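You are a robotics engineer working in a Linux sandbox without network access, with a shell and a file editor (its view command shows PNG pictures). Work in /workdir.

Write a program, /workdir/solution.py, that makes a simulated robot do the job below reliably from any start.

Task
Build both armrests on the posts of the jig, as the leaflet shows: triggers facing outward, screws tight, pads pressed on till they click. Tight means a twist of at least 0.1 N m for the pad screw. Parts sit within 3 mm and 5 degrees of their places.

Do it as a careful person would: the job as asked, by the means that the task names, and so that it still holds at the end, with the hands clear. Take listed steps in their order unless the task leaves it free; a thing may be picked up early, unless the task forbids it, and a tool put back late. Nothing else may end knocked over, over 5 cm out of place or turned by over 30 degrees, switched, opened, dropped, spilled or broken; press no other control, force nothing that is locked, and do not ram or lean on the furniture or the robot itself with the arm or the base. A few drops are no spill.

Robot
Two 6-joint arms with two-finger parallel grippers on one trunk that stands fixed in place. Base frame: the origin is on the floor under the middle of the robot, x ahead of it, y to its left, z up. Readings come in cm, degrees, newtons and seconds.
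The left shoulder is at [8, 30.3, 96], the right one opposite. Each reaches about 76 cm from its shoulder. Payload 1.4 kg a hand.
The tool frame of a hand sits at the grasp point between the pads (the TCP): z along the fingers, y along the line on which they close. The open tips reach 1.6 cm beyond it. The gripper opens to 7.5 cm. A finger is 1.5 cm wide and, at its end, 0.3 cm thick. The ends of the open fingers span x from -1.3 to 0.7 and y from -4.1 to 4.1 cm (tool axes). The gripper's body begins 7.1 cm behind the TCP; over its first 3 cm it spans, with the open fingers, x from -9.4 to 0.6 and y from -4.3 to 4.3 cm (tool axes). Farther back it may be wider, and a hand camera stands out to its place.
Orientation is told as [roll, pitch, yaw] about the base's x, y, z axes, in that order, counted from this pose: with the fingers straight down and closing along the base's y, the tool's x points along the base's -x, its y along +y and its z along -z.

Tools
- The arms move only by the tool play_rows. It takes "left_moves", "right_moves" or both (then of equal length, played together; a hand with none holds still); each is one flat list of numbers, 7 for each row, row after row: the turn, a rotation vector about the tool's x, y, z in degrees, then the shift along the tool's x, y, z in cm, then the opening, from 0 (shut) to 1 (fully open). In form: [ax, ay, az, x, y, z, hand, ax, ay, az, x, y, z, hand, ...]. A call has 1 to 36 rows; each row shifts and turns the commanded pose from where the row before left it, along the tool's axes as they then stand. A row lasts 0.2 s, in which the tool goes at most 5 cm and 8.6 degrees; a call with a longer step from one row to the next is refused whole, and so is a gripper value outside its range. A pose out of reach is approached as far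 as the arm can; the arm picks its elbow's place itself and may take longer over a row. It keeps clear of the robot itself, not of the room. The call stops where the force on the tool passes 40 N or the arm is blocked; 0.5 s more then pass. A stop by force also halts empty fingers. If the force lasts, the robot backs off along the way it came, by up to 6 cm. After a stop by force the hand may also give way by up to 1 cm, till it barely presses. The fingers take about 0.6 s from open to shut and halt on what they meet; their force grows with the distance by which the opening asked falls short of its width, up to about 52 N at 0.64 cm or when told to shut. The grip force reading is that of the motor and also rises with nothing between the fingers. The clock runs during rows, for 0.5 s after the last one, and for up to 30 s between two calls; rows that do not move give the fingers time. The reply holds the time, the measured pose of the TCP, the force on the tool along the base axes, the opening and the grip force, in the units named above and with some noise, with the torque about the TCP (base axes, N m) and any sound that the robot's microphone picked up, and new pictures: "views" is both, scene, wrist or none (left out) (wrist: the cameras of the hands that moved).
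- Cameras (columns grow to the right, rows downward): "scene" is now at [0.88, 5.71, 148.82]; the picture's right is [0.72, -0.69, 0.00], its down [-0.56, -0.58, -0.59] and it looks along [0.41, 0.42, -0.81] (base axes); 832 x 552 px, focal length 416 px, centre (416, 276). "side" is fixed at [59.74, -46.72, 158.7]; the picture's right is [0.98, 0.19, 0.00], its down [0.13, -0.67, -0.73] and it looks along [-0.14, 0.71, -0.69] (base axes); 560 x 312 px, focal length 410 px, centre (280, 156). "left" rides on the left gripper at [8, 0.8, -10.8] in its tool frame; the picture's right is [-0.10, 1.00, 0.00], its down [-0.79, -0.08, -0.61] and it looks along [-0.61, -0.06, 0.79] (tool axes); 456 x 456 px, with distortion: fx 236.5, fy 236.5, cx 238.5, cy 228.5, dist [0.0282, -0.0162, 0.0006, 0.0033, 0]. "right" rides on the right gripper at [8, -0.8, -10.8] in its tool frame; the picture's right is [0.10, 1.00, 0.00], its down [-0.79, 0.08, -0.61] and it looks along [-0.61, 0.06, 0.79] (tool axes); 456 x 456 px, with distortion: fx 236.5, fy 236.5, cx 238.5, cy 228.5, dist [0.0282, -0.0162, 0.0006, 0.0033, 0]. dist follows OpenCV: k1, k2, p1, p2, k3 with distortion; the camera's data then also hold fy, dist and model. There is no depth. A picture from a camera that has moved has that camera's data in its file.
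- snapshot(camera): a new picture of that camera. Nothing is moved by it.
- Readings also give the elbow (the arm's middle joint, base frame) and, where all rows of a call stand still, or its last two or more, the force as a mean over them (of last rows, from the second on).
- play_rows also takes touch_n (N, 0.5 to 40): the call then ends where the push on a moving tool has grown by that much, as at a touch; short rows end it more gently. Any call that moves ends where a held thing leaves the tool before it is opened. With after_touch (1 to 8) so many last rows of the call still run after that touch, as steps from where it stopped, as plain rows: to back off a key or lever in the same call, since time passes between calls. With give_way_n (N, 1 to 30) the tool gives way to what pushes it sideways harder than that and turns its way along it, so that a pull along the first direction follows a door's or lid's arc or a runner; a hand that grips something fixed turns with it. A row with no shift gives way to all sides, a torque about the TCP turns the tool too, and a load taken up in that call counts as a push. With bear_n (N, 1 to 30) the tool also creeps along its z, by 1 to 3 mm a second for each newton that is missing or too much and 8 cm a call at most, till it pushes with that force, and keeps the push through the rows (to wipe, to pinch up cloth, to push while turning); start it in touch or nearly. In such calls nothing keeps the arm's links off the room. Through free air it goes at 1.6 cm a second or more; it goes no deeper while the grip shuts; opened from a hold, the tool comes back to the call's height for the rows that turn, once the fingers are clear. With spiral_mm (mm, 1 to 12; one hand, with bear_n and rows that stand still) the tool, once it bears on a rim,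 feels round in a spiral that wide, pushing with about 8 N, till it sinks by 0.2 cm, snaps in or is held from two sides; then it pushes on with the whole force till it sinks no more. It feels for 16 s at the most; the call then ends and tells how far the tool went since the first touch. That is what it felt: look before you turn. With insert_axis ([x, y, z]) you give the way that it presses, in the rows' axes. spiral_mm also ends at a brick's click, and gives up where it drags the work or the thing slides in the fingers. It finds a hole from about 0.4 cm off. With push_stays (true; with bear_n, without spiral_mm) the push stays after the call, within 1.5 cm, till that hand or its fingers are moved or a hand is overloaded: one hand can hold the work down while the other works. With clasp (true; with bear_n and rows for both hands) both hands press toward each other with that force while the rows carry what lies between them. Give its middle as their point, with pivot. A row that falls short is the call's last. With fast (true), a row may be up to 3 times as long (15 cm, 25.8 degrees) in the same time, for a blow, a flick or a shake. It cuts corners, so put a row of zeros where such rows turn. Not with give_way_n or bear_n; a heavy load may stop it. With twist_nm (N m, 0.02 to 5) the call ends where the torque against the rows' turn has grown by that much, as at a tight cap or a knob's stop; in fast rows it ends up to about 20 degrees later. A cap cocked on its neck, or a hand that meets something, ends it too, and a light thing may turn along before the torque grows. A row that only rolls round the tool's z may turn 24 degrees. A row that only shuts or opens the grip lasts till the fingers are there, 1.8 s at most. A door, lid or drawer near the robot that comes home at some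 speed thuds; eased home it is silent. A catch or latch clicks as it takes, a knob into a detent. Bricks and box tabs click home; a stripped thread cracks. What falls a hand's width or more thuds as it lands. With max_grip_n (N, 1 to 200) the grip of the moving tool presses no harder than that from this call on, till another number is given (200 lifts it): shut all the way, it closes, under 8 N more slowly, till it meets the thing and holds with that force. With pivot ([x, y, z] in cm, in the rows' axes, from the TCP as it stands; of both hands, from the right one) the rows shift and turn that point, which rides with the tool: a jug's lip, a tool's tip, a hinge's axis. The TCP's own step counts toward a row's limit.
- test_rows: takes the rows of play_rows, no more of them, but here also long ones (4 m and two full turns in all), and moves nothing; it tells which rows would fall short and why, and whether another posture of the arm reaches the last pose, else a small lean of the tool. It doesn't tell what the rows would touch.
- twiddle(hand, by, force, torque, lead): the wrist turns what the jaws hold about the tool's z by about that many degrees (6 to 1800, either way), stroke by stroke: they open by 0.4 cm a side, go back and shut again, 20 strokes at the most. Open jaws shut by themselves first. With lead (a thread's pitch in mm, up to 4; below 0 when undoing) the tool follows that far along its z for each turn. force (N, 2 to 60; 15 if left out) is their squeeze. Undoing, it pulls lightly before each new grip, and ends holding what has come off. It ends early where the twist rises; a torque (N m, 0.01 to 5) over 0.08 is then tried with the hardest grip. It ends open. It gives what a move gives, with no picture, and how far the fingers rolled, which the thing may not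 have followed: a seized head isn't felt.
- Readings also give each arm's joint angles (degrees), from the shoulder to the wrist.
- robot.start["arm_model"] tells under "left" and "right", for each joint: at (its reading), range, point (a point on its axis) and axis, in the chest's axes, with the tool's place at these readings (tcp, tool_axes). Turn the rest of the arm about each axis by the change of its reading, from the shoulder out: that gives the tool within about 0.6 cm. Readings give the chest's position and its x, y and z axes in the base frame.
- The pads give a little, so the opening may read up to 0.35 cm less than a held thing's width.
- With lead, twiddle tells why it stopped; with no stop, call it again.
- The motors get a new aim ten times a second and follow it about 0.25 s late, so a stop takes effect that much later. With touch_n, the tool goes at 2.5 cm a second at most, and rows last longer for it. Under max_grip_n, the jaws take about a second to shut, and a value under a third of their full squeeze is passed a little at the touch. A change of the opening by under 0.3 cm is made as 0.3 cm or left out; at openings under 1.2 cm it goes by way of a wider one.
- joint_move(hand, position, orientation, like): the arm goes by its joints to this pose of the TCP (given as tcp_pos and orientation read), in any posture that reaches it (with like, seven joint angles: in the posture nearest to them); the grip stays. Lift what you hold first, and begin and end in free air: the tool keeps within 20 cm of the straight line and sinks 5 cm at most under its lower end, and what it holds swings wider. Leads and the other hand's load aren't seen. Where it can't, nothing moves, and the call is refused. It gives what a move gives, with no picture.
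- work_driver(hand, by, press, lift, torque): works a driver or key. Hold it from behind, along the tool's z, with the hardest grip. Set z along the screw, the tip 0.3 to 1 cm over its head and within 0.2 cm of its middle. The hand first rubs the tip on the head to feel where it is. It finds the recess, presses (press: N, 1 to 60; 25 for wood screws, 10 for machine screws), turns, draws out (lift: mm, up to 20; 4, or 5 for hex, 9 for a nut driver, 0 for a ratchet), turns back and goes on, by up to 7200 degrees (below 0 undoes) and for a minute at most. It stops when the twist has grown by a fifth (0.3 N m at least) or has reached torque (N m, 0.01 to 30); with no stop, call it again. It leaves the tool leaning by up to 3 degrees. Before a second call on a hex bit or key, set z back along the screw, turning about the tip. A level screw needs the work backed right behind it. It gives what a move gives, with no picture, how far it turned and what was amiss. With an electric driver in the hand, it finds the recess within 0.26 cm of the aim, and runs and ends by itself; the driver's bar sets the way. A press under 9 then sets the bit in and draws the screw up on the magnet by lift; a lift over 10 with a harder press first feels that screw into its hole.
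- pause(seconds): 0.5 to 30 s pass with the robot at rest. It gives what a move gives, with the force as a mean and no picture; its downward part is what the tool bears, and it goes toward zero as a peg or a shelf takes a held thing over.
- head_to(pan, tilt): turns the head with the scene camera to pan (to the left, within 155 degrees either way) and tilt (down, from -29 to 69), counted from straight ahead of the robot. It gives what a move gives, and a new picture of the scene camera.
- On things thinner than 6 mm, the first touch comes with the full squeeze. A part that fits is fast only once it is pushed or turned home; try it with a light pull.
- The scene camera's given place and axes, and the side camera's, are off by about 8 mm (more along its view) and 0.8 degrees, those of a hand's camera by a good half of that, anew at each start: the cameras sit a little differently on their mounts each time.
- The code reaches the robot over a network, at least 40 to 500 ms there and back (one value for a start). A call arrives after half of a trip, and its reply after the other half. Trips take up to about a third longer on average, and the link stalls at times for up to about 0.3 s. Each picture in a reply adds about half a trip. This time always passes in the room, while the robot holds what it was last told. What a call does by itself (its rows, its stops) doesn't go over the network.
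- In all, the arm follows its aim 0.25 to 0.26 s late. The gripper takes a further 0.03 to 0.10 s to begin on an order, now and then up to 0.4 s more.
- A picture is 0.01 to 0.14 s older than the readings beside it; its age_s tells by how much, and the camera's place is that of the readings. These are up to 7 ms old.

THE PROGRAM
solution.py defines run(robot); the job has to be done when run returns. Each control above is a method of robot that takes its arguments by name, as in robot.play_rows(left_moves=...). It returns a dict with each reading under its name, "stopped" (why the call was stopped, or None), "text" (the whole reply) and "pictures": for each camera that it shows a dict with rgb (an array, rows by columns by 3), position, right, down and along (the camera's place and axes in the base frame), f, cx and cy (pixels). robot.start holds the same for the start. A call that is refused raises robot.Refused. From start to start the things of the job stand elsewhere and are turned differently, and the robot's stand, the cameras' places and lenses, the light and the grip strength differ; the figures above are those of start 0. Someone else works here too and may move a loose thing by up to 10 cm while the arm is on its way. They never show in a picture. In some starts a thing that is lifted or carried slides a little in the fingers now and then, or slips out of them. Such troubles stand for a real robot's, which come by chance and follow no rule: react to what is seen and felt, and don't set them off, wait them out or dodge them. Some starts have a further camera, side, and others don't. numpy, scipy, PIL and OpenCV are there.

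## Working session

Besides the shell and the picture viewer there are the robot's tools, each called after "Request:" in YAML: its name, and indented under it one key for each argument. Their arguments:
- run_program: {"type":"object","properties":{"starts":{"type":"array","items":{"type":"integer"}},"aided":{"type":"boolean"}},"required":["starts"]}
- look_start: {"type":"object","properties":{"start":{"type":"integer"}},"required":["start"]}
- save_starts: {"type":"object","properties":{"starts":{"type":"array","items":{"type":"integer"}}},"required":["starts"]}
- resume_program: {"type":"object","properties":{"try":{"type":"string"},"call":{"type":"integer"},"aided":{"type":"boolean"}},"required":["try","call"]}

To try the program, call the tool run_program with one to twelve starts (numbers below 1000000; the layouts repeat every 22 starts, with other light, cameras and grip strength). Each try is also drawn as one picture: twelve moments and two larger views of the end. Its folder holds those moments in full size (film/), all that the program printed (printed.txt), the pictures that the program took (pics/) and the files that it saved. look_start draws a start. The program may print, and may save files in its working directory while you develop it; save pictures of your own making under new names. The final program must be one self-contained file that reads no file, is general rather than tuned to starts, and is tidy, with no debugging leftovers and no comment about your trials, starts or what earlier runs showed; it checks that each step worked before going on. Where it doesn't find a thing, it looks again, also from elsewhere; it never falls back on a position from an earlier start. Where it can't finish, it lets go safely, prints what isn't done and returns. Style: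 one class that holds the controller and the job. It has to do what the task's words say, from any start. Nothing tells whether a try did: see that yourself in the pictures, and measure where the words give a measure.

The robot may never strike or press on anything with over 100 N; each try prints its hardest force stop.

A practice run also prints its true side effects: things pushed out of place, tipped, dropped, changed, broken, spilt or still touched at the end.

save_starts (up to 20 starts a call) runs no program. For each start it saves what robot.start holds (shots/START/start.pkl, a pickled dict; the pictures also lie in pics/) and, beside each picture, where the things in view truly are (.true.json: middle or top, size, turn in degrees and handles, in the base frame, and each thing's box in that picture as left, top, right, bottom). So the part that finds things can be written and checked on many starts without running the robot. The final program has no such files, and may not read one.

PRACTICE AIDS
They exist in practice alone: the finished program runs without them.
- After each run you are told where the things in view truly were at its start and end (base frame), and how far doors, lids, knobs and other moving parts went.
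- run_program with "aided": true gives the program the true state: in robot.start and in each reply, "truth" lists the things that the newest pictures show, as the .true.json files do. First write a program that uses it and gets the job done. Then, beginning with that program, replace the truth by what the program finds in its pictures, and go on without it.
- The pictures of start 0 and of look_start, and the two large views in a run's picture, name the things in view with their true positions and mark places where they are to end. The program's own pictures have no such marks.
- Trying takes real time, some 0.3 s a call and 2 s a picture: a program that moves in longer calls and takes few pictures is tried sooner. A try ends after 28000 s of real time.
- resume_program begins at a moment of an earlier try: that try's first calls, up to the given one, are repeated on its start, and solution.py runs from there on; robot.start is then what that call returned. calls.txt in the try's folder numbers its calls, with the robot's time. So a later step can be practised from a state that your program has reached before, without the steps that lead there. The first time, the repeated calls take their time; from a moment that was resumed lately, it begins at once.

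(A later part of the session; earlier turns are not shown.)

```bash
cd /workdir && grep -B9 -A14 "TROUBLE the left arm was stopped" runs/092_start132/notes.txt | grep -v "truth\|measured \[" | cut -c1-200; python3 sm.py 092 | grep "128\|132" | cut -c255-700
```

```text
812   slid [0.20 0.09 4.86] [-3.9, 1.2, -3.5]
813   slid [0.23 -0.02 4.04] [1.2, 1.3, -3.0]
814   slid [0.23 -0.01 3.25] [-5.1, 0.8, -3.7]
815   slid [0.22 -0.04 2.53] [6.9, -0.8, -3.2]
816   slid [0.20 -0.07 1.55] [-2.4, 0.4, -3.9]
817   slid [0.13 -0.10 0.85] [-2.4, 0.8, -3.7]
818   slid [0.13 -0.09 0.07] [0.5, 0.7, -2.9]
819   slid [0.13 -0.09 0.04] [0.5, 0.1, -2.6]
819 stowed [0.13 -0.09 0.04]
821 TROUBLE the left arm was stopped: out of reach
821 CHECKPOINT 0821 t=2141 real=2327
825 stock [44 32] [('pad', 79, 12, 0.48), ('scr', 72, 3, 0.22), ('scr', 61, -11, 0.2), ('scr', 67, -5, 0.2), ('scr', 89, 17, 0.19), ('scr', 69, -3, 0.19), ('scr', 93, 20, 0.18), ('spr', 54, 56, 0.36),
825 CHECKPOINT 0825 t=2161 real=2345
829 stock [79 12] [('pad', 79, 12, 0.71)]
829 DRAG pad [79 12] 148.03 [82 7.50 75] [-11 6.88 -0.01] [74 18] 96.78
830 driver 4.28 [163 0.97 216 0.67] [0.08 -0.06 0.01 -0.14 0.01 -1.73] [0.06 0.00 0.03 -0.43 -0.05 0.76]
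831   settle [0.03 -0.07 0.14 -0.22 0.16 0.04] [3.74 58 60 9.12 129 27]
832 gripped [0.15 0.07 0.06 0.01 -0.09 -0.02] 4.18
833   drawn 1 [0.20 -0.07 1.87 -0.25 -0.55 0.12] [-4.0, -0.7, -4.7]
834   drawn 2 [0.21 -0.13 2.95 -0.33 -0.58 0.08] [1.2, -0.4, -3.7]
835   drawn 3 [0.24 -0.08 3.80 -0.29 -0.52 0.13] [3.9, -1.5, -3.5]
836   drawn 4 [0.26 -0.11 5.02 -0.27 -0.55 0.17] [-1.8, 0.5, -4.1]
 N@451 r1 scL1 sc> scL1 sc> scL1 r1 scL1 T1 T1 T1 T1 pa> X@874 <<874 the pad is not in the fingers>> paL1/27 snap@918 paL1/28 snap@959 DONE @962 t=2851 real=2932 cpu=335
@624 <<624 the screw is not in the fingers>> T2 T1 T1 T1 <<821 the left arm was stopped: out of reach>> DRAG@829 paL1/28 snap@919 DRAG@922 pa>~ paL1/29(@1038 0.94 0.22 0.14) snap@1048 DONE @1051 t=2776 real=3046 cpu=297
```

```bash
cd /workdir && cat > t108.py <<'E'
from t102 import *
run=sys.argv[1];a,b=int(sys.argv[2]),int(sys.argv[3]);h=sys.argv[4]
D=load(sorted(glob.glob('runs/%s/state_0*.pkl'%run))[-1]);arm=D.arms[h];prev=None;pr=None
for n,(c,k,d,A) in enumerate(stream(run)):
    if a<=n<=b and c=='play_rows' and h+'_moves' in k:
        rows=np.reshape(k[h+'_moves'],(-1,7));P=forward(arm.nominal,prev);Q=[]
        for r in rows: P=P@from_step(np.r_[r[3:6],r[:3]]);Q.append(P)
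        st=d['stopped'];row=int(st.split('row ')[1].split()[0]) if st and 'row' in st else len(rows)
        cmd=Q[row-1];q=inverse(arm.nominal,cmd);R=forward(arm.nominal,A[h]['read'])
        print(n,'%2d/%2d'%(row,len(rows)),'B' if st else ' ','cmd-before',q-pr,'cmd-read',q-A[h]['read'],'lag %.1f cm %.1f deg'%(norm((cmd-R)[:3,3]),norm(to_step(inv(R)@cmd)[3:])),'F',d[h+'_wrist_force'],'t=%.1f'%d['time_s'])
    if n>b: break
    if A: prev=A[h]['aim'];pr=A[h]['read']
E
python3 t108.py 092_start129 681 735 right
```

```text
681  3/ 3   cmd-before [ 0.04  0.04  0.05 -0.19  0.22  0.42] cmd-read [ 0.03  0.04  0.03 -0.19  0.13  0.23] lag 0.0 cm 0.3 deg F [-0.2, -0.6, 0.4] t=2157.6
682 10/10 B cmd-before [ 0.03 -2.56 -2.16 -2.38  0.3  -0.2 ] cmd-read [ 0.01 -1.7  -1.74 -3.58  0.18 -0.28] lag 4.7 cm 7.0 deg F [1.5, -0.5, -2.3] t=2160.9
683  1/ 1   cmd-before [-0.02 -1.71 -1.75 -3.54  0.23 -0.18] cmd-read [ 0.02 -1.49 -1.67 -3.55  0.23 -0.02] lag 4.4 cm 6.7 deg F [-5.0, -1.3, -5.2] t=2161.8
684  8/ 8 B cmd-before [ 0.02 -2.23 -2.75 -1.73  0.23 -0.02] cmd-read [-0.07 -1.71 -1.25 -4.23  0.35  0.01] lag 4.6 cm 7.2 deg F [0.9, -0.5, -1.7] t=2164.7
685  1/ 1   cmd-before [-0.07 -1.71 -1.25 -4.23  0.35  0.01] cmd-read [ 0.07 -1.52 -1.25 -3.93  0.33  0.11] lag 4.2 cm 6.7 deg F [4.4, 1.0, -3.7] t=2165.6
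686  8/ 8 B cmd-before [ 0.32 -2.19 -2.44 -2.06  0.33  0.21] cmd-read [ 0.13 -1.38 -1.63 -3.95  0.46  0.09] lag 4.4 cm 7.0 deg F [1.9, 0.8, -1.7] t=2168.5
687  1/ 1   cmd-before [ 0.13 -1.38 -1.63 -3.95  0.46  0.09] cmd-read [-0.02 -1.18 -1.3  -4.16  0.37  0.14] lag 4.0 cm 6.7 deg F [-7.3, -2.5, -4.6] t=2169.4
688  8/ 8 B cmd-before [-0.02 -1.79 -2.6  -2.25  0.39  0.14] cmd-read [ 0.1  -1.38 -2.01 -3.64  0.32  0.12] lag 4.6 cm 7.1 deg F [0.6, 0.2, -1.6] t=2172.3
689  1/ 1 B cmd-before [ 0.1  -1.38 -2.01 -3.64  0.32  0.12] cmd-read [ 0.02 -1.44 -1.97 -3.7   0.34  0.09] lag 4.6 cm 7.1 deg F [1.3, 1.4, -2.4] t=2173.7
690 10/10   cmd-before [-0.   -1.97 -3.38 -1.75  0.32  0.09] cmd-read [ 0.06 -1.09 -1.52 -3.88  0.23  0.01] lag 4.0 cm 6.5 deg F [-3.6, -0.8, -3.5] t=2176.5
691  8/ 8 B cmd-before [ 0.06 -1.51 -3.06 -1.89  0.23  0.01] cmd-read [ 0.04 -2.18 -1.28 -4.13  0.37  0.1 ] lag 5.0 cm 7.6 deg F [-0.3, -0.2, -2.6] t=2179.4
692  2/ 2 B cmd-before [ 0.04 -2.18 -1.28 -4.13  0.37  0.1 ] cmd-read [ 0.13 -2.22 -1.29 -4.12  0.32  0.09] lag 5.0 cm 7.7 deg F [1.5, 0.0, -2.1] t=2181.0
693 10/10   cmd-before [-0.   -2.63 -2.96 -2.09  0.32  0.09] cmd-read [-0.13 -0.76 -1.04 -2.95  0.23 -0.  ] lag 2.9 cm 4.8 deg F [-5.8, -1.3, -4.4] t=2183.8
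694  8/ 8 B cmd-before [-0.13 -1.01 -2.85 -0.86  0.23 -0.11] cmd-read [-0.05 -2.34 -1.22 -5.48  0.4   0.  ] lag 5.6 cm 9.1 deg F [-0.1, -0.2, -2.5] t=2186.6
695  2/ 2   cmd-before [-0.05 -2.34 -1.22 -5.48  0.4   0.  ] cmd-read [ 0.04 -1.46 -1.63 -1.18  0.35  0.14] lag 3.4 cm 4.3 deg F [7.6, 1.0, -3.0] t=2187.8
696 17/17   cmd-before [22.05 -6.24 -7.41  8.52 -6.72 -3.86] cmd-read [-0.13 -1.31 -2.63  0.38 -0.51  1.18] lag 3.4 cm 3.9 deg F [7.8, 5.7, -1.3] t=2192.3
700  9/ 9 B cmd-before [-0.45 -1.57 -2.22  0.52 -0.72  1.33] cmd-read [-0.19 -1.71 -2.17 -6.92  0.03 -0.25] lag 6.2 cm 10.8 deg F [-0.4, 0.5, -2.0] t=2206.6
701  2/ 2   cmd-before [-0.19 -1.71 -2.17 -6.92  0.03 -0.25] cmd-read [-0.05 -1.62 -1.09 -2.25 -0.04  0.22] lag 3.4 cm 5.0 deg F [-3.9, -2.2, -5.0] t=2207.8
702  8/ 8   cmd-before [-0.05 -2.16 -0.44 -1.34 -0.06  0.34] cmd-read [-0.11 -1.61 -1.34 -0.7   0.02  0.18] lag 3.0 cm 3.7 deg F [3.8, 3.8, -1.1] t=2210.1
703  8/ 8 B cmd-before [-0.07 -1.67 -0.23 -1.7   0.15  0.14] cmd-read [-0.09 -2.04 -1.13 -4.92  0.35  0.01] lag 4.9 cm 8.1 deg F [0.9, -0.2, -1.4] t=2213.0
704  2/ 2 B cmd-before [-0.09 -2.01 -1.14 -6.44  0.34 -0.06] cmd-read [-0.07 -2.22 -1.34 -4.52  0.33  0.06] lag 5.1 cm 8.1 deg F [0.5, -0.4, -2.2] t=2214.6
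705  9/ 9 B cmd-before [-0.01 -1.69 -2.41 -3.64  0.37 -0.  ] cmd-read [-0.07 -1.81 -2.46 -3.12  0.07  0.07] lag 5.0 cm 7.4 deg F [-0.3, -0.6, -1.6] t=2217.7
706  2/ 2 B cmd-before [-0.07 -1.81 -2.46 -3.12  0.07  0.07] cmd-read [ 0.   -1.98 -2.57 -3.04  0.12 -0.01] lag 5.3 cm 7.6 deg F [-0.5, 0.1, -2.4] t=2219.4
707  9/ 9 B cmd-before [-0.01 -1.69 -3.16 -2.53  0.12  0.12] cmd-read [ 0.01 -1.81 -1.9  -4.06  0.16  0.08] lag 5.0 cm 7.8 deg F [0.1, -0.2, -0.7] t=2222.4
708  2/ 2   cmd-before [ 0.01 -1.81 -1.9  -4.06  0.16  0.08] cmd-read [ 0.03 -1.66 -0.8  -1.73  0.07  0.31] lag 3.0 cm 4.2 deg F [-3.9, -2.9, -5.8] t=2223.6
711  8/ 8 B cmd-before [ 0.02 -2.18 -1.74 -0.79 -0.24  0.21] cmd-read [-0.04 -2.01 -2.19 -4.58  0.2  -0.09] lag 5.6 cm 8.8 deg F [-0.9, -0.6, -2.5] t=2227.9
712  2/ 2 B cmd-before [-0.04 -2.01 -2.19 -4.58  0.2  -0.09] cmd-read [-0.02 -2.06 -2.27 -4.34  0.05 -0.09] lag 5.6 cm 8.7 deg F [0.3, 0.5, -2.1] t=2229.5
713  8/ 8 B cmd-before [-0.   -1.68 -1.24 -4.86  0.05 -0.19] cmd-read [ 0.01 -2.06 -1.85 -3.19  0.08  0.29] lag 4.8 cm 7.1 deg F [0.1, -0.3, -2.7] t=2232.3
714  2/ 2 B cmd-before [ 0.01 -2.06 -1.85 -3.19  0.08  0.29] cmd-read [-0.14 -2.12 -2.3  -2.94 -0.02  0.21] lag 5.2 cm 7.4 deg F [-0.4, -0.3, -2.7] t=2234.0
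715  8/ 8 B cmd-before [-0.   -1.68 -2.89 -2.44 -0.05  0.25] cmd-read [ 0.05 -1.89 -1.45 -4.42  0.15  0.16] lag 4.8 cm 7.8 deg F [-1.2, 0.3, -2.2] t=2236.8
716  1/ 1   cmd-before [ 0.05 -1.89 -1.45 -4.42  0.15  0.16] cmd-read [-0.07 -1.79 -1.54 -0.39  0.01  0.35] lag 3.3 cm 3.8 deg F [6.5, 3.6, -1.6] t=2237.8
717  8/ 8 B cmd-before [-0.08 -2.1  -2.25  3.09 -0.09  0.52] cmd-read [ 0.01 -1.82 -1.96 -2.52  0.16  0.12] lag 4.3 cm 6.3 deg F [-0.3, -0.1, -1.7] t=2240.6
718  2/ 2 B cmd-before [ 0.01 -1.9  -1.69 -5.58  0.25 -0.06] cmd-read [ 0.05 -2.02 -2.33 -3.78  0.12  0.01] lag 5.4 cm 8.1 deg F [0.0, -0.7, -1.2] t=2242.3
721  8/ 8   cmd-before [ 0.01 -1.69 -1.24 -5.22  0.19 -0.5 ] cmd-read [ 0.09 -1.57 -1.33 -0.42  0.2   0.31] lag 2.9 cm 3.4 deg F [5.4, 3.7, -2.2] t=2246.1
722  8/ 8 B cmd-before [ 0.09 -1.55 -1.76  2.99  0.12  0.49] cmd-read [-0.01 -1.81 -1.68 -2.95  0.   -0.  ] lag 4.3 cm 6.4 deg F [-0.1, 0.5, -1.7] t=2249.0
723  2/ 2 B cmd-before [-0.01 -1.83 -1.64 -5.95 -0.04 -0.25] cmd-read [-0.05 -1.96 -2.03 -6.84  0.03 -0.24] lag 6.3 cm 10.8 deg F [-2.3, -1.5, -1.0] t=2250.6
724  9/ 9 B cmd-before [ 0.01 -1.69 -2.81 -6.18  0.14 -0.18] cmd-read [ 0.05 -1.94 -1.79 -4.    0.08  0.23] lag 5.0 cm 7.7 deg F [-1.6, -0.4, -2.6] t=2253.7
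725  2/ 2 B cmd-before [ 0.05 -1.94 -1.79 -4.    0.08  0.23] cmd-read [ 0.06 -2.06 -2.23 -3.2   0.07  0.28] lag 5.1 cm 7.5 deg F [-2.3, -1.7, -2.1] t=2255.3
726  9/ 9 B cmd-before [ 0.01 -1.69 -2.78 -2.83  0.01  0.31] cmd-read [ 0.03 -1.87 -1.48 -3.25  0.32  0.07] lag 4.4 cm 6.6 deg F [0.4, 0.0, -1.2] t=2258.3
727  1/ 1 B cmd-before [ 0.03 -1.87 -1.48 -3.25  0.32  0.07] cmd-read [-0.02 -2.17 -1.83 -3.49  0.07  0.07] lag 5.0 cm 7.5 deg F [-1.8, -1.4, -1.3] t=2259.8
730  9/ 9 B cmd-before [ 0.01 -1.7  -2.69 -2.85 -0.26 -0.45] cmd-read [-0.08 -1.88 -1.61 -3.28 -0.12  0.11] lag 4.5 cm 6.8 deg F [-0.7, -0.4, -1.4] t=2264.3
731  1/ 1 B cmd-before [-0.08 -1.88 -1.61 -3.28 -0.12  0.11] cmd-read [-0.07 -2.03 -0.78 -4.58 -0.14  0.1 ] lag 4.5 cm 7.4 deg F [0.1, -1.1, -2.0] t=2265.9
732  8/ 8   cmd-before [ 0.01 -1.7  -1.23 -4.22 -0.18  0.12] cmd-read [-0.04 -1.59 -0.97 -0.61 -0.03  0.24] lag 2.7 cm 3.2 deg F [8.6, 6.3, -0.4] t=2268.3
733  8/ 8   cmd-before [-0.03 -1.59 -0.97  2.49 -0.17  0.3 ] cmd-read [ 0.06 -1.55 -1.03 -0.3   0.01  0.22] lag 2.6 cm 2.9 deg F [7.7, 4.8, -0.3] t=2270.6
734  8/ 8 B cmd-before [ 0.06 -1.55 -1.04 -2.44  0.14  0.18] cmd-read [ 0.09 -1.77 -1.76 -5.37  0.44 -0.07] lag 5.3 cm 8.9 deg F [-0.1, -0.9, -1.4] t=2273.5
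735  2/ 2 B cmd-before [ 0.09 -1.77 -1.76 -6.18  0.43 -0.14] cmd-read [ 0.16 -1.84 -2.05 -6.64  0.44 -0.11] lag 6.1 cm 10.5 deg F [-0.2, -0.7, -0.2] t=2275.1
```

```bash
cd /workdir && cp full.py full_v1.py && cat > full.py <<'E'
from devb import *
import json
def run(robot):
    state=None
    if robot.start['time_s']>1:
        state=json.load(open('/workdir/resume.json'))
        if isinstance(state,list): state=min(state,key=lambda f:abs(pickle.load(open(f,'rb')).get('when',0)-robot.start['time_s']))
    D=Dev(robot,state)
    try:
        exp=json.load(open('/workdir/dev.json')).get('exp')
        if exp: exec(open('/workdir/'+exp).read(),{**globals(),'D':D})
        else: D.build()
        D.note('DONE' if not D.to_do() else 'GAVEUP')
    except Halt: D.note('HALTED')
    except Exception: D.note('FAILED',traceback.format_exc()[-700:])
    finally: D.save()
E
cat > x1.py <<'E'
screws=[(post,hole) for post in D.posts for hole in holes(post)]
arm=D.draw_driver([[seat.host.pose@seat.offset for seat in D.seats('bit',*s)] for s in screws])
post,hole=screws[0];seats=D.seats('bit',post,hole);seat=seats[D.best_pose(arm,[s.host.pose@s.offset for s in seats],2.4)]
D.travel(arm,D.over(arm,seat,5))
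q=inverse(arm,D.over(arm,seat,5));aim=q-arm.offset+D.lead(arm,q);D.note('X lead',D.lead(arm,q),arm.friction)
def watch(tag,r):
    out=[(arm.read-aim)[1:5]]
    for s in (0.5,0.57,0.64,0.71):
        D.call('pause',seconds=s);out.append((arm.read-aim)[1:5])
    D.note('X',tag,'B' if r['stopped'] else '-',*[o for o in out])
W=np.array([0,0,0,1,1,1.])
for rep in range(2):
    watch('plain',D.play(arm,[aim]))
    watch('tremor',D.play(arm,[aim+(-1)**k*s*W for k,s in enumerate(TREMOR)]))
    watch('plain',D.play(arm,[aim]))
    watch('half',D.play(arm,[aim+(-1)**k*s*W/2 for k,s in enumerate(TREMOR)]))
    watch('plain',D.play(arm,[aim]))
    watch('slow',D.play(arm,[aim+(-1)**k*s*W for k,s in enumerate(TREMOR[:6:1]) for _ in range(2)]+[aim]*2))
E
echo '"/workdir/runs/092_start129/state_0677.pkl"' > resume.json; echo '{"real":6000,"troubles":8,"exp":"x1.py"}' > dev.json; sed -n 676,680p runs/092_start129/calls.txt | cut -c1-150
```

```text
676 2141.9 s pause
677 2142.1 s snapshot
678 2150.2 s play_rows
679 2153.7 s play_rows
680 2156.1 s play_rows
```

Request:
resume_program:
  try: "092_start129"
  call: 677
  aided: true

```text
start 129: the program ran to its end; ended at 2279 s after 78 calls; force stops 0; side effects: ar drivers power is still touched; picture: runs/093_start129/film.png
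truly, at the start (base frame, cm): arm column middle [49.5, 39.4, 78.2], turned -4.0 degrees; height trigger middle [34.6, 22.5, 74.8], turned 14.0 degrees; trigger spring middle [48.1, -6.7, 74.9], turned 94.0 degrees; pad plate middle [61.2, 22.3, 74.5], turned -94.0 degrees; arm column middle [66.5, 2.7, 78.2], turned -164.0 degrees; height trigger middle [33.0, -0.1, 74.8], turned 43.0 degrees; trigger spring middle [53.7, -45.3, 74.9], turned 122.0 degrees; pad plate middle [48.3, -27.9, 74.5], turned -95.0 degrees; pad screw middle [42.8, 7.9, 74.4], turned 46.0 degrees; pad screw middle [57.1, -20.2, 74.4], turned -56.0 degrees; arm pad middle [64.6, 39.9, 75.4], turned 11.0 degrees; pad screw middle [36.8, -14.0, 74.4], turned -141.0 degrees; pad screw middle [38.6, 18.4, 74.4], turned 140.0 degrees; arm pad middle [49.7, -36.8, 75.4], turned 90.0 degrees; electric cross screwdriver middle [70.0, -18.8, 89.9], turned -90.0 degrees; way bar (green end pushed in: it drives in; red: o middle [69.5, -18.8, 84.8], slid to 0.5 (shut -0.5, open 0.5)
truly, at the end (base frame, cm): arm column middle [55.6, 4.0, 81.7], turned 89.0 degrees; height trigger middle [55.6, 5.3, 85.1], turned 89.0 degrees; trigger spring middle [55.6, 3.9, 85.8], turned 59.0 degrees; pad plate middle [55.5, 3.8, 86.4], turned -91.0 degrees; arm column middle [55.6, -10.1, 81.7], turned -90.0 degrees; height trigger middle [55.5, -11.4, 85.1], turned -90.0 degrees; trigger spring middle [55.5, -10.1, 85.8], turned -131.0 degrees; pad plate middle [55.6, -10.1, 86.4], turned -90.0 degrees; pad screw middle [52.0, 4.0, 86.3], turned -94.0 degrees; pad screw middle [52.0, -10.1, 86.3], turned -156.0 degrees; arm pad middle [64.6, 39.9, 75.4], turned 11.0 degrees; pad screw middle [59.2, -10.0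, 86.3], turned 176.0 degrees; pad screw middle [59.2, 3.9, 86.3], turned -176.0 degrees; arm pad middle [49.7, -36.8, 75.4], turned 90.0 degrees; electric cross screwdriver middle [59.3, 4.1, 105.3], turned -60.0 degrees; way bar (green end pushed in: it drives in; red: o middle [58.8, 3.9, 100.3], slid to 0.5 (shut -0.5, open 0.5)
truly, parts that move: way bar (green end pushed in: it drives in; red: o slides from -5 (shut) to 5 (open) mm: 5 at the start, 5 to 5 on the way, 5 at the end
```

```bash
cd /workdir; grep " X " runs/093_start129/notes.txt
```

```text
695 X lead [-0.00 -1.69 -1.24 -4.24 0.12 0.02] [1.40 1.40 1.40 1.00 1.00 1.00]
700 X plain - [1.77 1.85 3.59 0.25] [1.80 1.43 3.76 0.26] [1.81 1.43 3.76 0.26] [1.80 1.42 3.76 0.26] [1.84 1.36 3.78 0.26]
705 X tremor - [2.01 1.05 4.06 0.12] [2.01 1.05 4.06 0.12] [2.03 1.03 4.07 0.12] [2.04 1.02 4.09 0.12] [2.04 1.03 4.09 0.12]
710 X plain - [2.04 1.03 4.09 0.12] [2.05 1.02 4.08 0.12] [2.08 1.03 4.07 0.12] [2.08 1.03 4.07 0.12] [2.08 1.03 4.07 0.12]
715 X half - [2.17 0.85 4.11 0.11] [2.18 0.85 4.10 0.11] [2.20 0.84 4.09 0.11] [2.20 0.84 4.09 0.11] [2.20 0.84 4.09 0.11]
720 X plain - [2.20 0.84 4.09 0.11] [2.20 0.84 4.09 0.11] [2.20 0.84 4.09 0.11] [2.20 0.85 4.09 0.11] [2.20 0.85 4.09 0.11]
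725 X slow - [2.33 0.50 4.22 0.16] [2.34 0.49 4.21 0.16] [2.34 0.49 4.21 0.16] [2.34 0.49 4.21 0.16] [2.34 0.49 4.21 0.16]
730 X plain - [2.34 0.49 4.21 0.16] [2.39 0.40 4.25 0.16] [2.39 0.40 4.25 0.16] [2.39 0.40 4.25 0.16] [2.39 0.40 4.24 0.16]
735 X tremor - [2.48 0.92 3.97 0.25] [2.47 0.92 3.98 0.24] [2.44 0.99 3.95 0.24] [2.44 1.00 3.96 0.24] [2.44 1.01 3.95 0.24]
740 X plain - [2.45 1.01 3.95 0.24] [2.46 1.02 3.95 0.24] [2.48 1.02 3.97 0.23] [2.47 1.03 3.98 0.23] [2.44 1.11 3.93 0.23]
745 X half - [2.31 0.46 4.36 0.06] [2.31 0.46 4.36 0.06] [2.33 0.41 4.36 0.06] [2.33 0.41 4.36 0.06] [2.36 0.35 4.39 0.09]
750 X plain - [2.35 0.34 4.38 0.05] [2.36 0.34 4.38 0.05] [2.37 0.32 4.37 0.05] [2.38 0.30 4.35 0.05] [2.38 0.31 4.33 0.06]
755 X slow - [2.50 1.00 4.14 -0.06] [2.50 1.01 4.14 -0.06] [2.50 1.01 4.14 -0.06] [2.50 1.01 4.14 -0.06] [2.51 1.01 4.14 -0.06]
```

```bash
cd /workdir && head -32 runs/093_start129/notes.txt | cut -c1-130; python3 t108.py 092_start129 696 700 right; python3 - <<'E'
from t102 import *
for n,(c,k,d,A) in enumerate(stream('092_start129')):
    if 695<=n<=712: print(n,c,{a:b for a,b in k.items() if 'moves' not in a},[a for a in k if 'moves' in a],d.get('time_s'),A['right']['read'],d.get('right_moment'), d['text'].split('\n')[0][:100])
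    if n>712: break
E
```

```text
678 driver 3.15 [157 0.93 227 0.90] [0.12 -0.10 0.00 -0.02 0.04 0.62] [0.03 0.00 0.01 -0.05 -0.23 0.09]
679   settle [0.22 0.09 0.08 -0.01 0.24 0.20] [11 45 81 -0.59 101 7.17]
680   settle [-0.17 0.01 -0.51 -0.23 1.43 -0.32] [11 45 80 -1.40 100 6.77]
681   settle [0.01 0.05 -0.07 -0.22 0.65 -0.12] [11 45 80 -0.91 101 7.01]
682 gripped [-0.04 -0.09 -0.04 -0.10 -0.65 0.12] 4.18
683 !! stopped stopped in row 9 (right hand): the arm was blocked; the commanded pose is now the measured one []
684 !! stopped stopped in row 1 (right hand): the arm was blocked; the commanded pose is now the measured one []
684   drawn 1 [-0.04 0.01 1.71 0.02 0.05 0.04] [0.7, 0.6, -2.4]
685   drawn 2 [0.16 -0.04 3.01 -0.08 -0.71 0.21] [-3.6, -1.0, -4.4]
686 !! stopped stopped in row 8 (right hand): the arm was blocked; the commanded pose is now the measured one []
687 !! stopped stopped in row 1 (right hand): the arm was blocked; the commanded pose is now the measured one []
687   drawn 3 [-0.03 -0.02 3.59 -0.09 0.13 0.12] [1.5, 0.8, -3.0]
688   drawn 4 [0.14 -0.06 5.01 0.02 -0.74 -0.01] [-4.9, -0.6, -5.1]
689 !! stopped stopped in row 8 (right hand): the arm was blocked; the commanded pose is now the measured one []
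690 !! stopped stopped in row 2 (right hand): the arm was blocked; the commanded pose is now the measured one []
690   drawn 5 [-0.14 -0.05 5.20 -0.03 0.29 -0.04] [0.2, 0.2, -1.7]
691   drawn 6 [0.88 0.03 7.67 0.22 -1.81 -0.25] [2.5, 0.0, -3.7]
692 !! stopped stopped in row 8 (right hand): the arm was blocked; the commanded pose is now the measured one []
693 !! stopped stopped in row 2 (right hand): the arm was blocked; the commanded pose is now the measured one []
693   drawn 7 [-0.51 -0.02 7.46 -0.12 0.97 0.38] [-0.8, -0.2, -1.6]
694   drawn 8 [1.88 0.24 11 0.93 -4.92 -0.27] [-4.4, -2.0, -4.6]
694 SLOW right [66 -7.83 98] [59 3.84 104]
695 X lead [-0.00 -1.69 -1.24 -4.24 0.12 0.02] [1.40 1.40 1.40 1.00 1.00 1.00]
700 X plain - [1.77 1.85 3.59 0.25] [1.80 1.43 3.76 0.26] [1.81 1.43 3.76 0.26] [1.80 1.42 3.76 0.26] [1.84 1.36 3.78 0.26]
705 X tremor - [2.01 1.05 4.06 0.12] [2.01 1.05 4.06 0.12] [2.03 1.03 4.07 0.12] [2.04 1.02 4.09 0.12] [2.04 1.03 4.09 0.12]
710 X plain - [2.04 1.03 4.09 0.12] [2.05 1.02 4.08 0.12] [2.08 1.03 4.07 0.12] [2.08 1.03 4.07 0.12] [2.08 1.03 4.07 0.12]
715 X half - [2.17 0.85 4.11 0.11] [2.18 0.85 4.10 0.11] [2.20 0.84 4.09 0.11] [2.20 0.84 4.09 0.11] [2.20 0.84 4.09 0.11]
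720 X plain - [2.20 0.84 4.09 0.11] [2.20 0.84 4.09 0.11] [2.20 0.84 4.09 0.11] [2.20 0.85 4.09 0.11] [2.20 0.85 4.09 0.11]
725 X slow - [2.33 0.50 4.22 0.16] [2.34 0.49 4.21 0.16] [2.34 0.49 4.21 0.16] [2.34 0.49 4.21 0.16] [2.34 0.49 4.21 0.16]
730 X plain - [2.34 0.49 4.21 0.16] [2.39 0.40 4.25 0.16] [2.39 0.40 4.25 0.16] [2.39 0.40 4.25 0.16] [2.39 0.40 4.24 0.16]
735 X tremor - [2.48 0.92 3.97 0.25] [2.47 0.92 3.98 0.24] [2.44 0.99 3.95 0.24] [2.44 1.00 3.96 0.24] [2.44 1.01 3.95 0.24]
740 X plain - [2.45 1.01 3.95 0.24] [2.46 1.02 3.95 0.24] [2.48 1.02 3.97 0.23] [2.47 1.03 3.98 0.23] [2.44 1.11 3.93 0.23]
696 17/17   cmd-before [22.05 -6.24 -7.41  8.52 -6.72 -3.86] cmd-read [-0.13 -1.31 -2.63  0.38 -0.51  1.18] lag 3.4 cm 3.9 deg F [7.8, 5.7, -1.3] t=2192.3
700  9/ 9 B cmd-before [-0.45 -1.57 -2.22  0.52 -0.72  1.33] cmd-read [-0.19 -1.71 -2.17 -6.92  0.03 -0.25] lag 6.2 cm 10.8 deg F [-0.4, 0.5, -2.0] t=2206.6
695 play_rows {} ['right_moves'] 2187.8 [ 12.88  40.09  69.58   4.79 100.79  10.46] [0.01, 0.06, -0.01] time_s: 2187.8
696 play_rows {} ['right_moves'] 2192.3 [35.06 35.16 64.81 12.93 94.59  5.42] [0.06, 0.01, -0.04] time_s: 2192.3
697 play_rows {} ['left_moves'] 2201.1 [35.07 35.14 64.84 12.95 94.55  5.4 ] [0.02, 0.03, 0.0] time_s: 2201.1
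698 snapshot {'camera': 'right'} [] None [35.07 35.14 64.84 12.95 94.55  5.4 ] None taken
699 snapshot {'camera': 'left'} [] None [35.07 35.14 64.84 12.95 94.55  5.4 ] None taken
700 play_rows {} ['right_moves'] 2206.6 [34.81 35.27 64.78 20.39 93.81  6.98] [0.04, -0.01, 0.01] time_s: 2206.6
701 play_rows {} ['right_moves'] 2207.8 [34.67 35.18 63.71 15.72 93.88  6.51] [-0.07, 0.05, 0.0] time_s: 2207.8
702 play_rows {} ['right_moves'] 2210.1 [34.72 34.64 64.6  15.08 93.8   6.67] [-0.03, 0.05, -0.02] time_s: 2210.1
703 play_rows {} ['right_moves'] 2213.0 [34.74 35.01 65.51 18.3  93.59  6.8 ] [0.02, 0.01, -0.01] time_s: 2213.0
704 play_rows {} ['right_moves'] 2214.6 [34.72 35.22 65.71 16.38 93.6   6.67] [0.05, -0.04, 0.0] time_s: 2214.6
705 play_rows {} ['right_moves'] 2217.7 [34.78 35.34 65.76 15.87 93.9   6.6 ] [0.08, -0.03, -0.02] time_s: 2217.7
706 play_rows {} ['right_moves'] 2219.4 [34.71 35.51 65.87 15.78 93.86  6.68] [0.01, 0.0, -0.01] time_s: 2219.4
707 play_rows {} ['right_moves'] 2222.4 [34.69 35.63 64.61 17.31 93.82  6.72] [0.03, -0.01, -0.03] time_s: 2222.4
708 play_rows {} ['right_moves'] 2223.6 [34.68 35.48 63.51 14.99 93.91  6.49] [0.01, 0.0, 0.02] time_s: 2223.6
709 snapshot {'camera': 'right'} [] None [34.68 35.48 63.51 14.99 93.91  6.49] None taken
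710 snapshot {'camera': 'left'} [] None [34.68 35.48 63.51 14.99 93.91  6.49] None taken
711 play_rows {} ['right_moves'] 2227.9 [34.74 35.31 63.97 18.77 93.47  6.79] [0.09, -0.01, -0.02] time_s: 2227.9
712 play_rows {} ['right_moves'] 2229.5 [34.72 35.36 64.04 18.53 93.62  6.79] [0.05, -0.04, 0.01] time_s: 2229.5
```

```bash
cd /workdir && cat > t109.py <<'E'
from t102 import *
for run in sys.argv[1:]:
    D=load(sorted(glob.glob('runs/%s/state_0*.pkl'%run))[-1]);P={};best=[];fb=None
    for n,(c,k,d,A) in enumerate(stream(run)):
        if n==0:
            for h in D.arms:
                r,p,y=d[h+'_orientation'];P[h]=shift(*d[h+'_tcp_pos'])@rot(Z,y)@rot(Y,p)@rot(X,r)@FINGERS_DOWN
            continue
        for h,arm in D.arms.items():
            if c=='play_rows' and h+'_moves' in k and h in P:
                rows=np.reshape(k[h+'_moves'],(-1,7));P0=P[h]
                for r in rows: P[h]=P[h]@from_step(np.r_[r[3:6],r[:3]])
                q=inverse(arm.nominal,P[h]);R=forward(arm.nominal,A[h]['read']);lag=norm((P[h]-R)[:3,3]);ang=norm(to_step(inv(R)@P[h])[3:])
                line='%d %s lag %.1f cm %.1f deg %s belief-true %s moved %.1f'%(n,A[h]['held'],lag,ang,q-A[h]['read'],A[h]['aim']-q,norm((P0-P[h])[:3,3]))
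                if d['stopped'] or 'out of reach' in d['text']:
                    fb=line+' '+str(d['stopped'])[:60]+' of %d'%len(rows);del P[h];print('  STOP',h,fb)
                else: best.append((lag,line))
    print(run,*['\n   '+l for _,l in sorted(best,key=first)[-2:]],'\n   drv',max([b for b in best if 'driver' in b[1]]+[(0,'')],key=first)[1],flush=True)
E
python3 t109.py 092_start129 092_start134 092_start136 092_start138 092_start127 092_start131 091_start126
```

```text
  STOP right 682 driver lag 5.4 cm 7.6 deg [-0.02 -2.32 -1.93 -3.37  0.31  0.15] belief-true [ 0.02  2.32  1.93  3.37 -0.31 -0.15] moved 5.5 stopped in row 10 (right hand): the arm was blocked; the com of 10
092_start129 
   1035 None lag 9.7 cm 14.2 deg [-0.78  7.11  2.84  4.24 -0.26 -0.25] belief-true [ 0.87  0.65  0.87 -0.53  0.74  0.15] moved 7.2 
   1038 None lag 11.3 cm 16.3 deg [-0.75  8.11  4.05  4.1  -0.11 -0.15] belief-true [ 0.85  0.66  0.85 -0.53  0.73  0.17] moved 9.1 
   drv 
  STOP right 554 driver lag 8.7 cm 15.0 deg [-0.23  3.26  2.69  9.05 -0.36 -0.25] belief-true [ 0.23 -3.26 -2.69 -9.05  0.36  0.25] moved 5.7 stopped in row 2 (right hand): the arm was blocked; the comm of 2
092_start134 
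   777 None lag 7.4 cm 10.9 deg [-0.15  4.91  2.74  3.23  0.28  0.11] belief-true [ 0.05  1.26  0.19  0.02  0.13 -0.28] moved 5.3 
   780 None lag 9.2 cm 13.2 deg [-0.05  6.05  3.79  3.3   0.26 -0.  ] belief-true [ 0.04  1.26  0.2   0.02  0.14 -0.28] moved 7.2 
   drv 517 driver lag 5.4 cm 7.8 deg [-0.22 -2.19 -1.78 -3.9   0.07 -0.18] belief-true [0.22 0.53 0.29 0.06 0.2  0.11] moved 1.0
  STOP right 593 driver lag 6.4 cm 9.4 deg [-0.24 -2.53 -1.54 -5.33  0.11 -0.02] belief-true [ 0.24  2.53  1.54  5.33 -0.11  0.02] moved 1.0 stopped in row 9 (right hand): the arm was blocked; the comm of 9
092_start136 
   869 None lag 14.2 cm 20.7 deg [ 0.65  8.97  5.11  6.58 -0.19  0.49] belief-true [-0.6   0.06 -0.3   0.42  0.31 -0.23] moved 10.6 
   872 None lag 15.6 cm 23.1 deg [ 0.58 10.05  5.22  7.87 -0.35  0.4 ] belief-true [-0.61  0.04 -0.26  0.41  0.32 -0.23] moved 12.8 
   drv 589 driver lag 6.1 cm 8.5 deg [-0.17 -2.29 -1.88 -4.35  0.2  -0.  ] belief-true [ 0.12 -0.55  0.77  0.21 -0.05  0.03] moved 1.0
  STOP right 612 driver lag 9.8 cm 16.1 deg [-0.08  4.62  0.45 11.05 -0.08  0.31] belief-true [  0.08  -4.62  -0.45 -11.05   0.08  -0.31] moved 6.8 stopped in row 2 (right hand): the arm was blocked; the comm of 2
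092_start138 
   861 None lag 9.4 cm 13.5 deg [-0.67  6.13  3.06  4.34 -0.36 -1.16] belief-true [ 0.82 -0.03  0.57  0.76  0.34  1.29] moved 6.1 
   816 None lag 9.7 cm 12.8 deg [-0.49  8.29  3.3   1.22 -0.05 -0.88] belief-true [0.68 0.11 0.35 0.55 0.48 0.97] moved 7.4 
   drv 592 driver lag 5.4 cm 7.8 deg [-0.   -1.77 -2.3  -3.64  0.53  0.07] belief-true [-0.08  0.03  0.91 -0.75 -0.19 -0.27] moved 6.1
092_start127 
   764 None lag 9.7 cm 14.6 deg [-0.05  7.05  2.71  4.8   0.53  0.05] belief-true [ 0.29  0.32  0.95 -0.9  -0.21  0.09] moved 7.1 
   807 None lag 9.9 cm 14.5 deg [-0.02  8.02  2.7   3.81  0.24  0.3 ] belief-true [ 0.03 -0.44  1.26 -0.97 -0.2   0.13] moved 6.8 
   drv 609 driver lag 8.2 cm 14.5 deg [-0.18  3.49  1.73  9.19  0.69  0.94] belief-true [ 0.29  0.03  0.07 -1.66 -0.23 -0.05] moved 0.3
092_start131 
   837 None lag 9.2 cm 13.0 deg [-0.28  7.9   3.1   1.97  0.17 -0.28] belief-true [ 0.31 -0.46  0.78 -0.56  0.23  0.21] moved 6.6 
   840 None lag 10.0 cm 14.2 deg [-0.26  8.4   3.72  2.06  0.17 -0.27] belief-true [ 0.31 -0.44  0.77 -0.56  0.22  0.21] moved 8.0 
   drv 720 driver lag 8.9 cm 15.3 deg [-0.61  3.14  3.05  8.85 -1.47 -1.89] belief-true [ 0.59 -0.19 -0.66 -1.14  0.63 -0.09] moved 0.3
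  STOP right 524 driver lag 7.0 cm 11.2 deg [ 0.3  -1.75 -2.87 -6.57  0.04  0.12] belief-true [-0.3   1.75  2.87  6.57 -0.04 -0.12] moved 26.0 stopped in row 14 (right hand): the arm was blocked; the com of 14
091_start126 
   518 driver lag 5.3 cm 7.2 deg [ 0.07 -2.11 -2.22 -2.81  0.45  0.2 ] belief-true [ 0.01 -0.1   0.73 -0.78  0.   -0.2 ] moved 1.0 
   980 None lag 6.6 cm 8.5 deg [-0.1   5.77  2.35  0.34 -0.62 -0.59] belief-true [ 0.22  0.04  0.81 -0.29  1.05  0.61] moved 4.4 
   drv 518 driver lag 5.3 cm 7.2 deg [ 0.07 -2.11 -2.22 -2.81  0.45  0.2 ] belief-true [ 0.01 -0.1   0.73 -0.78  0.   -0.2 ] moved 1.0
```

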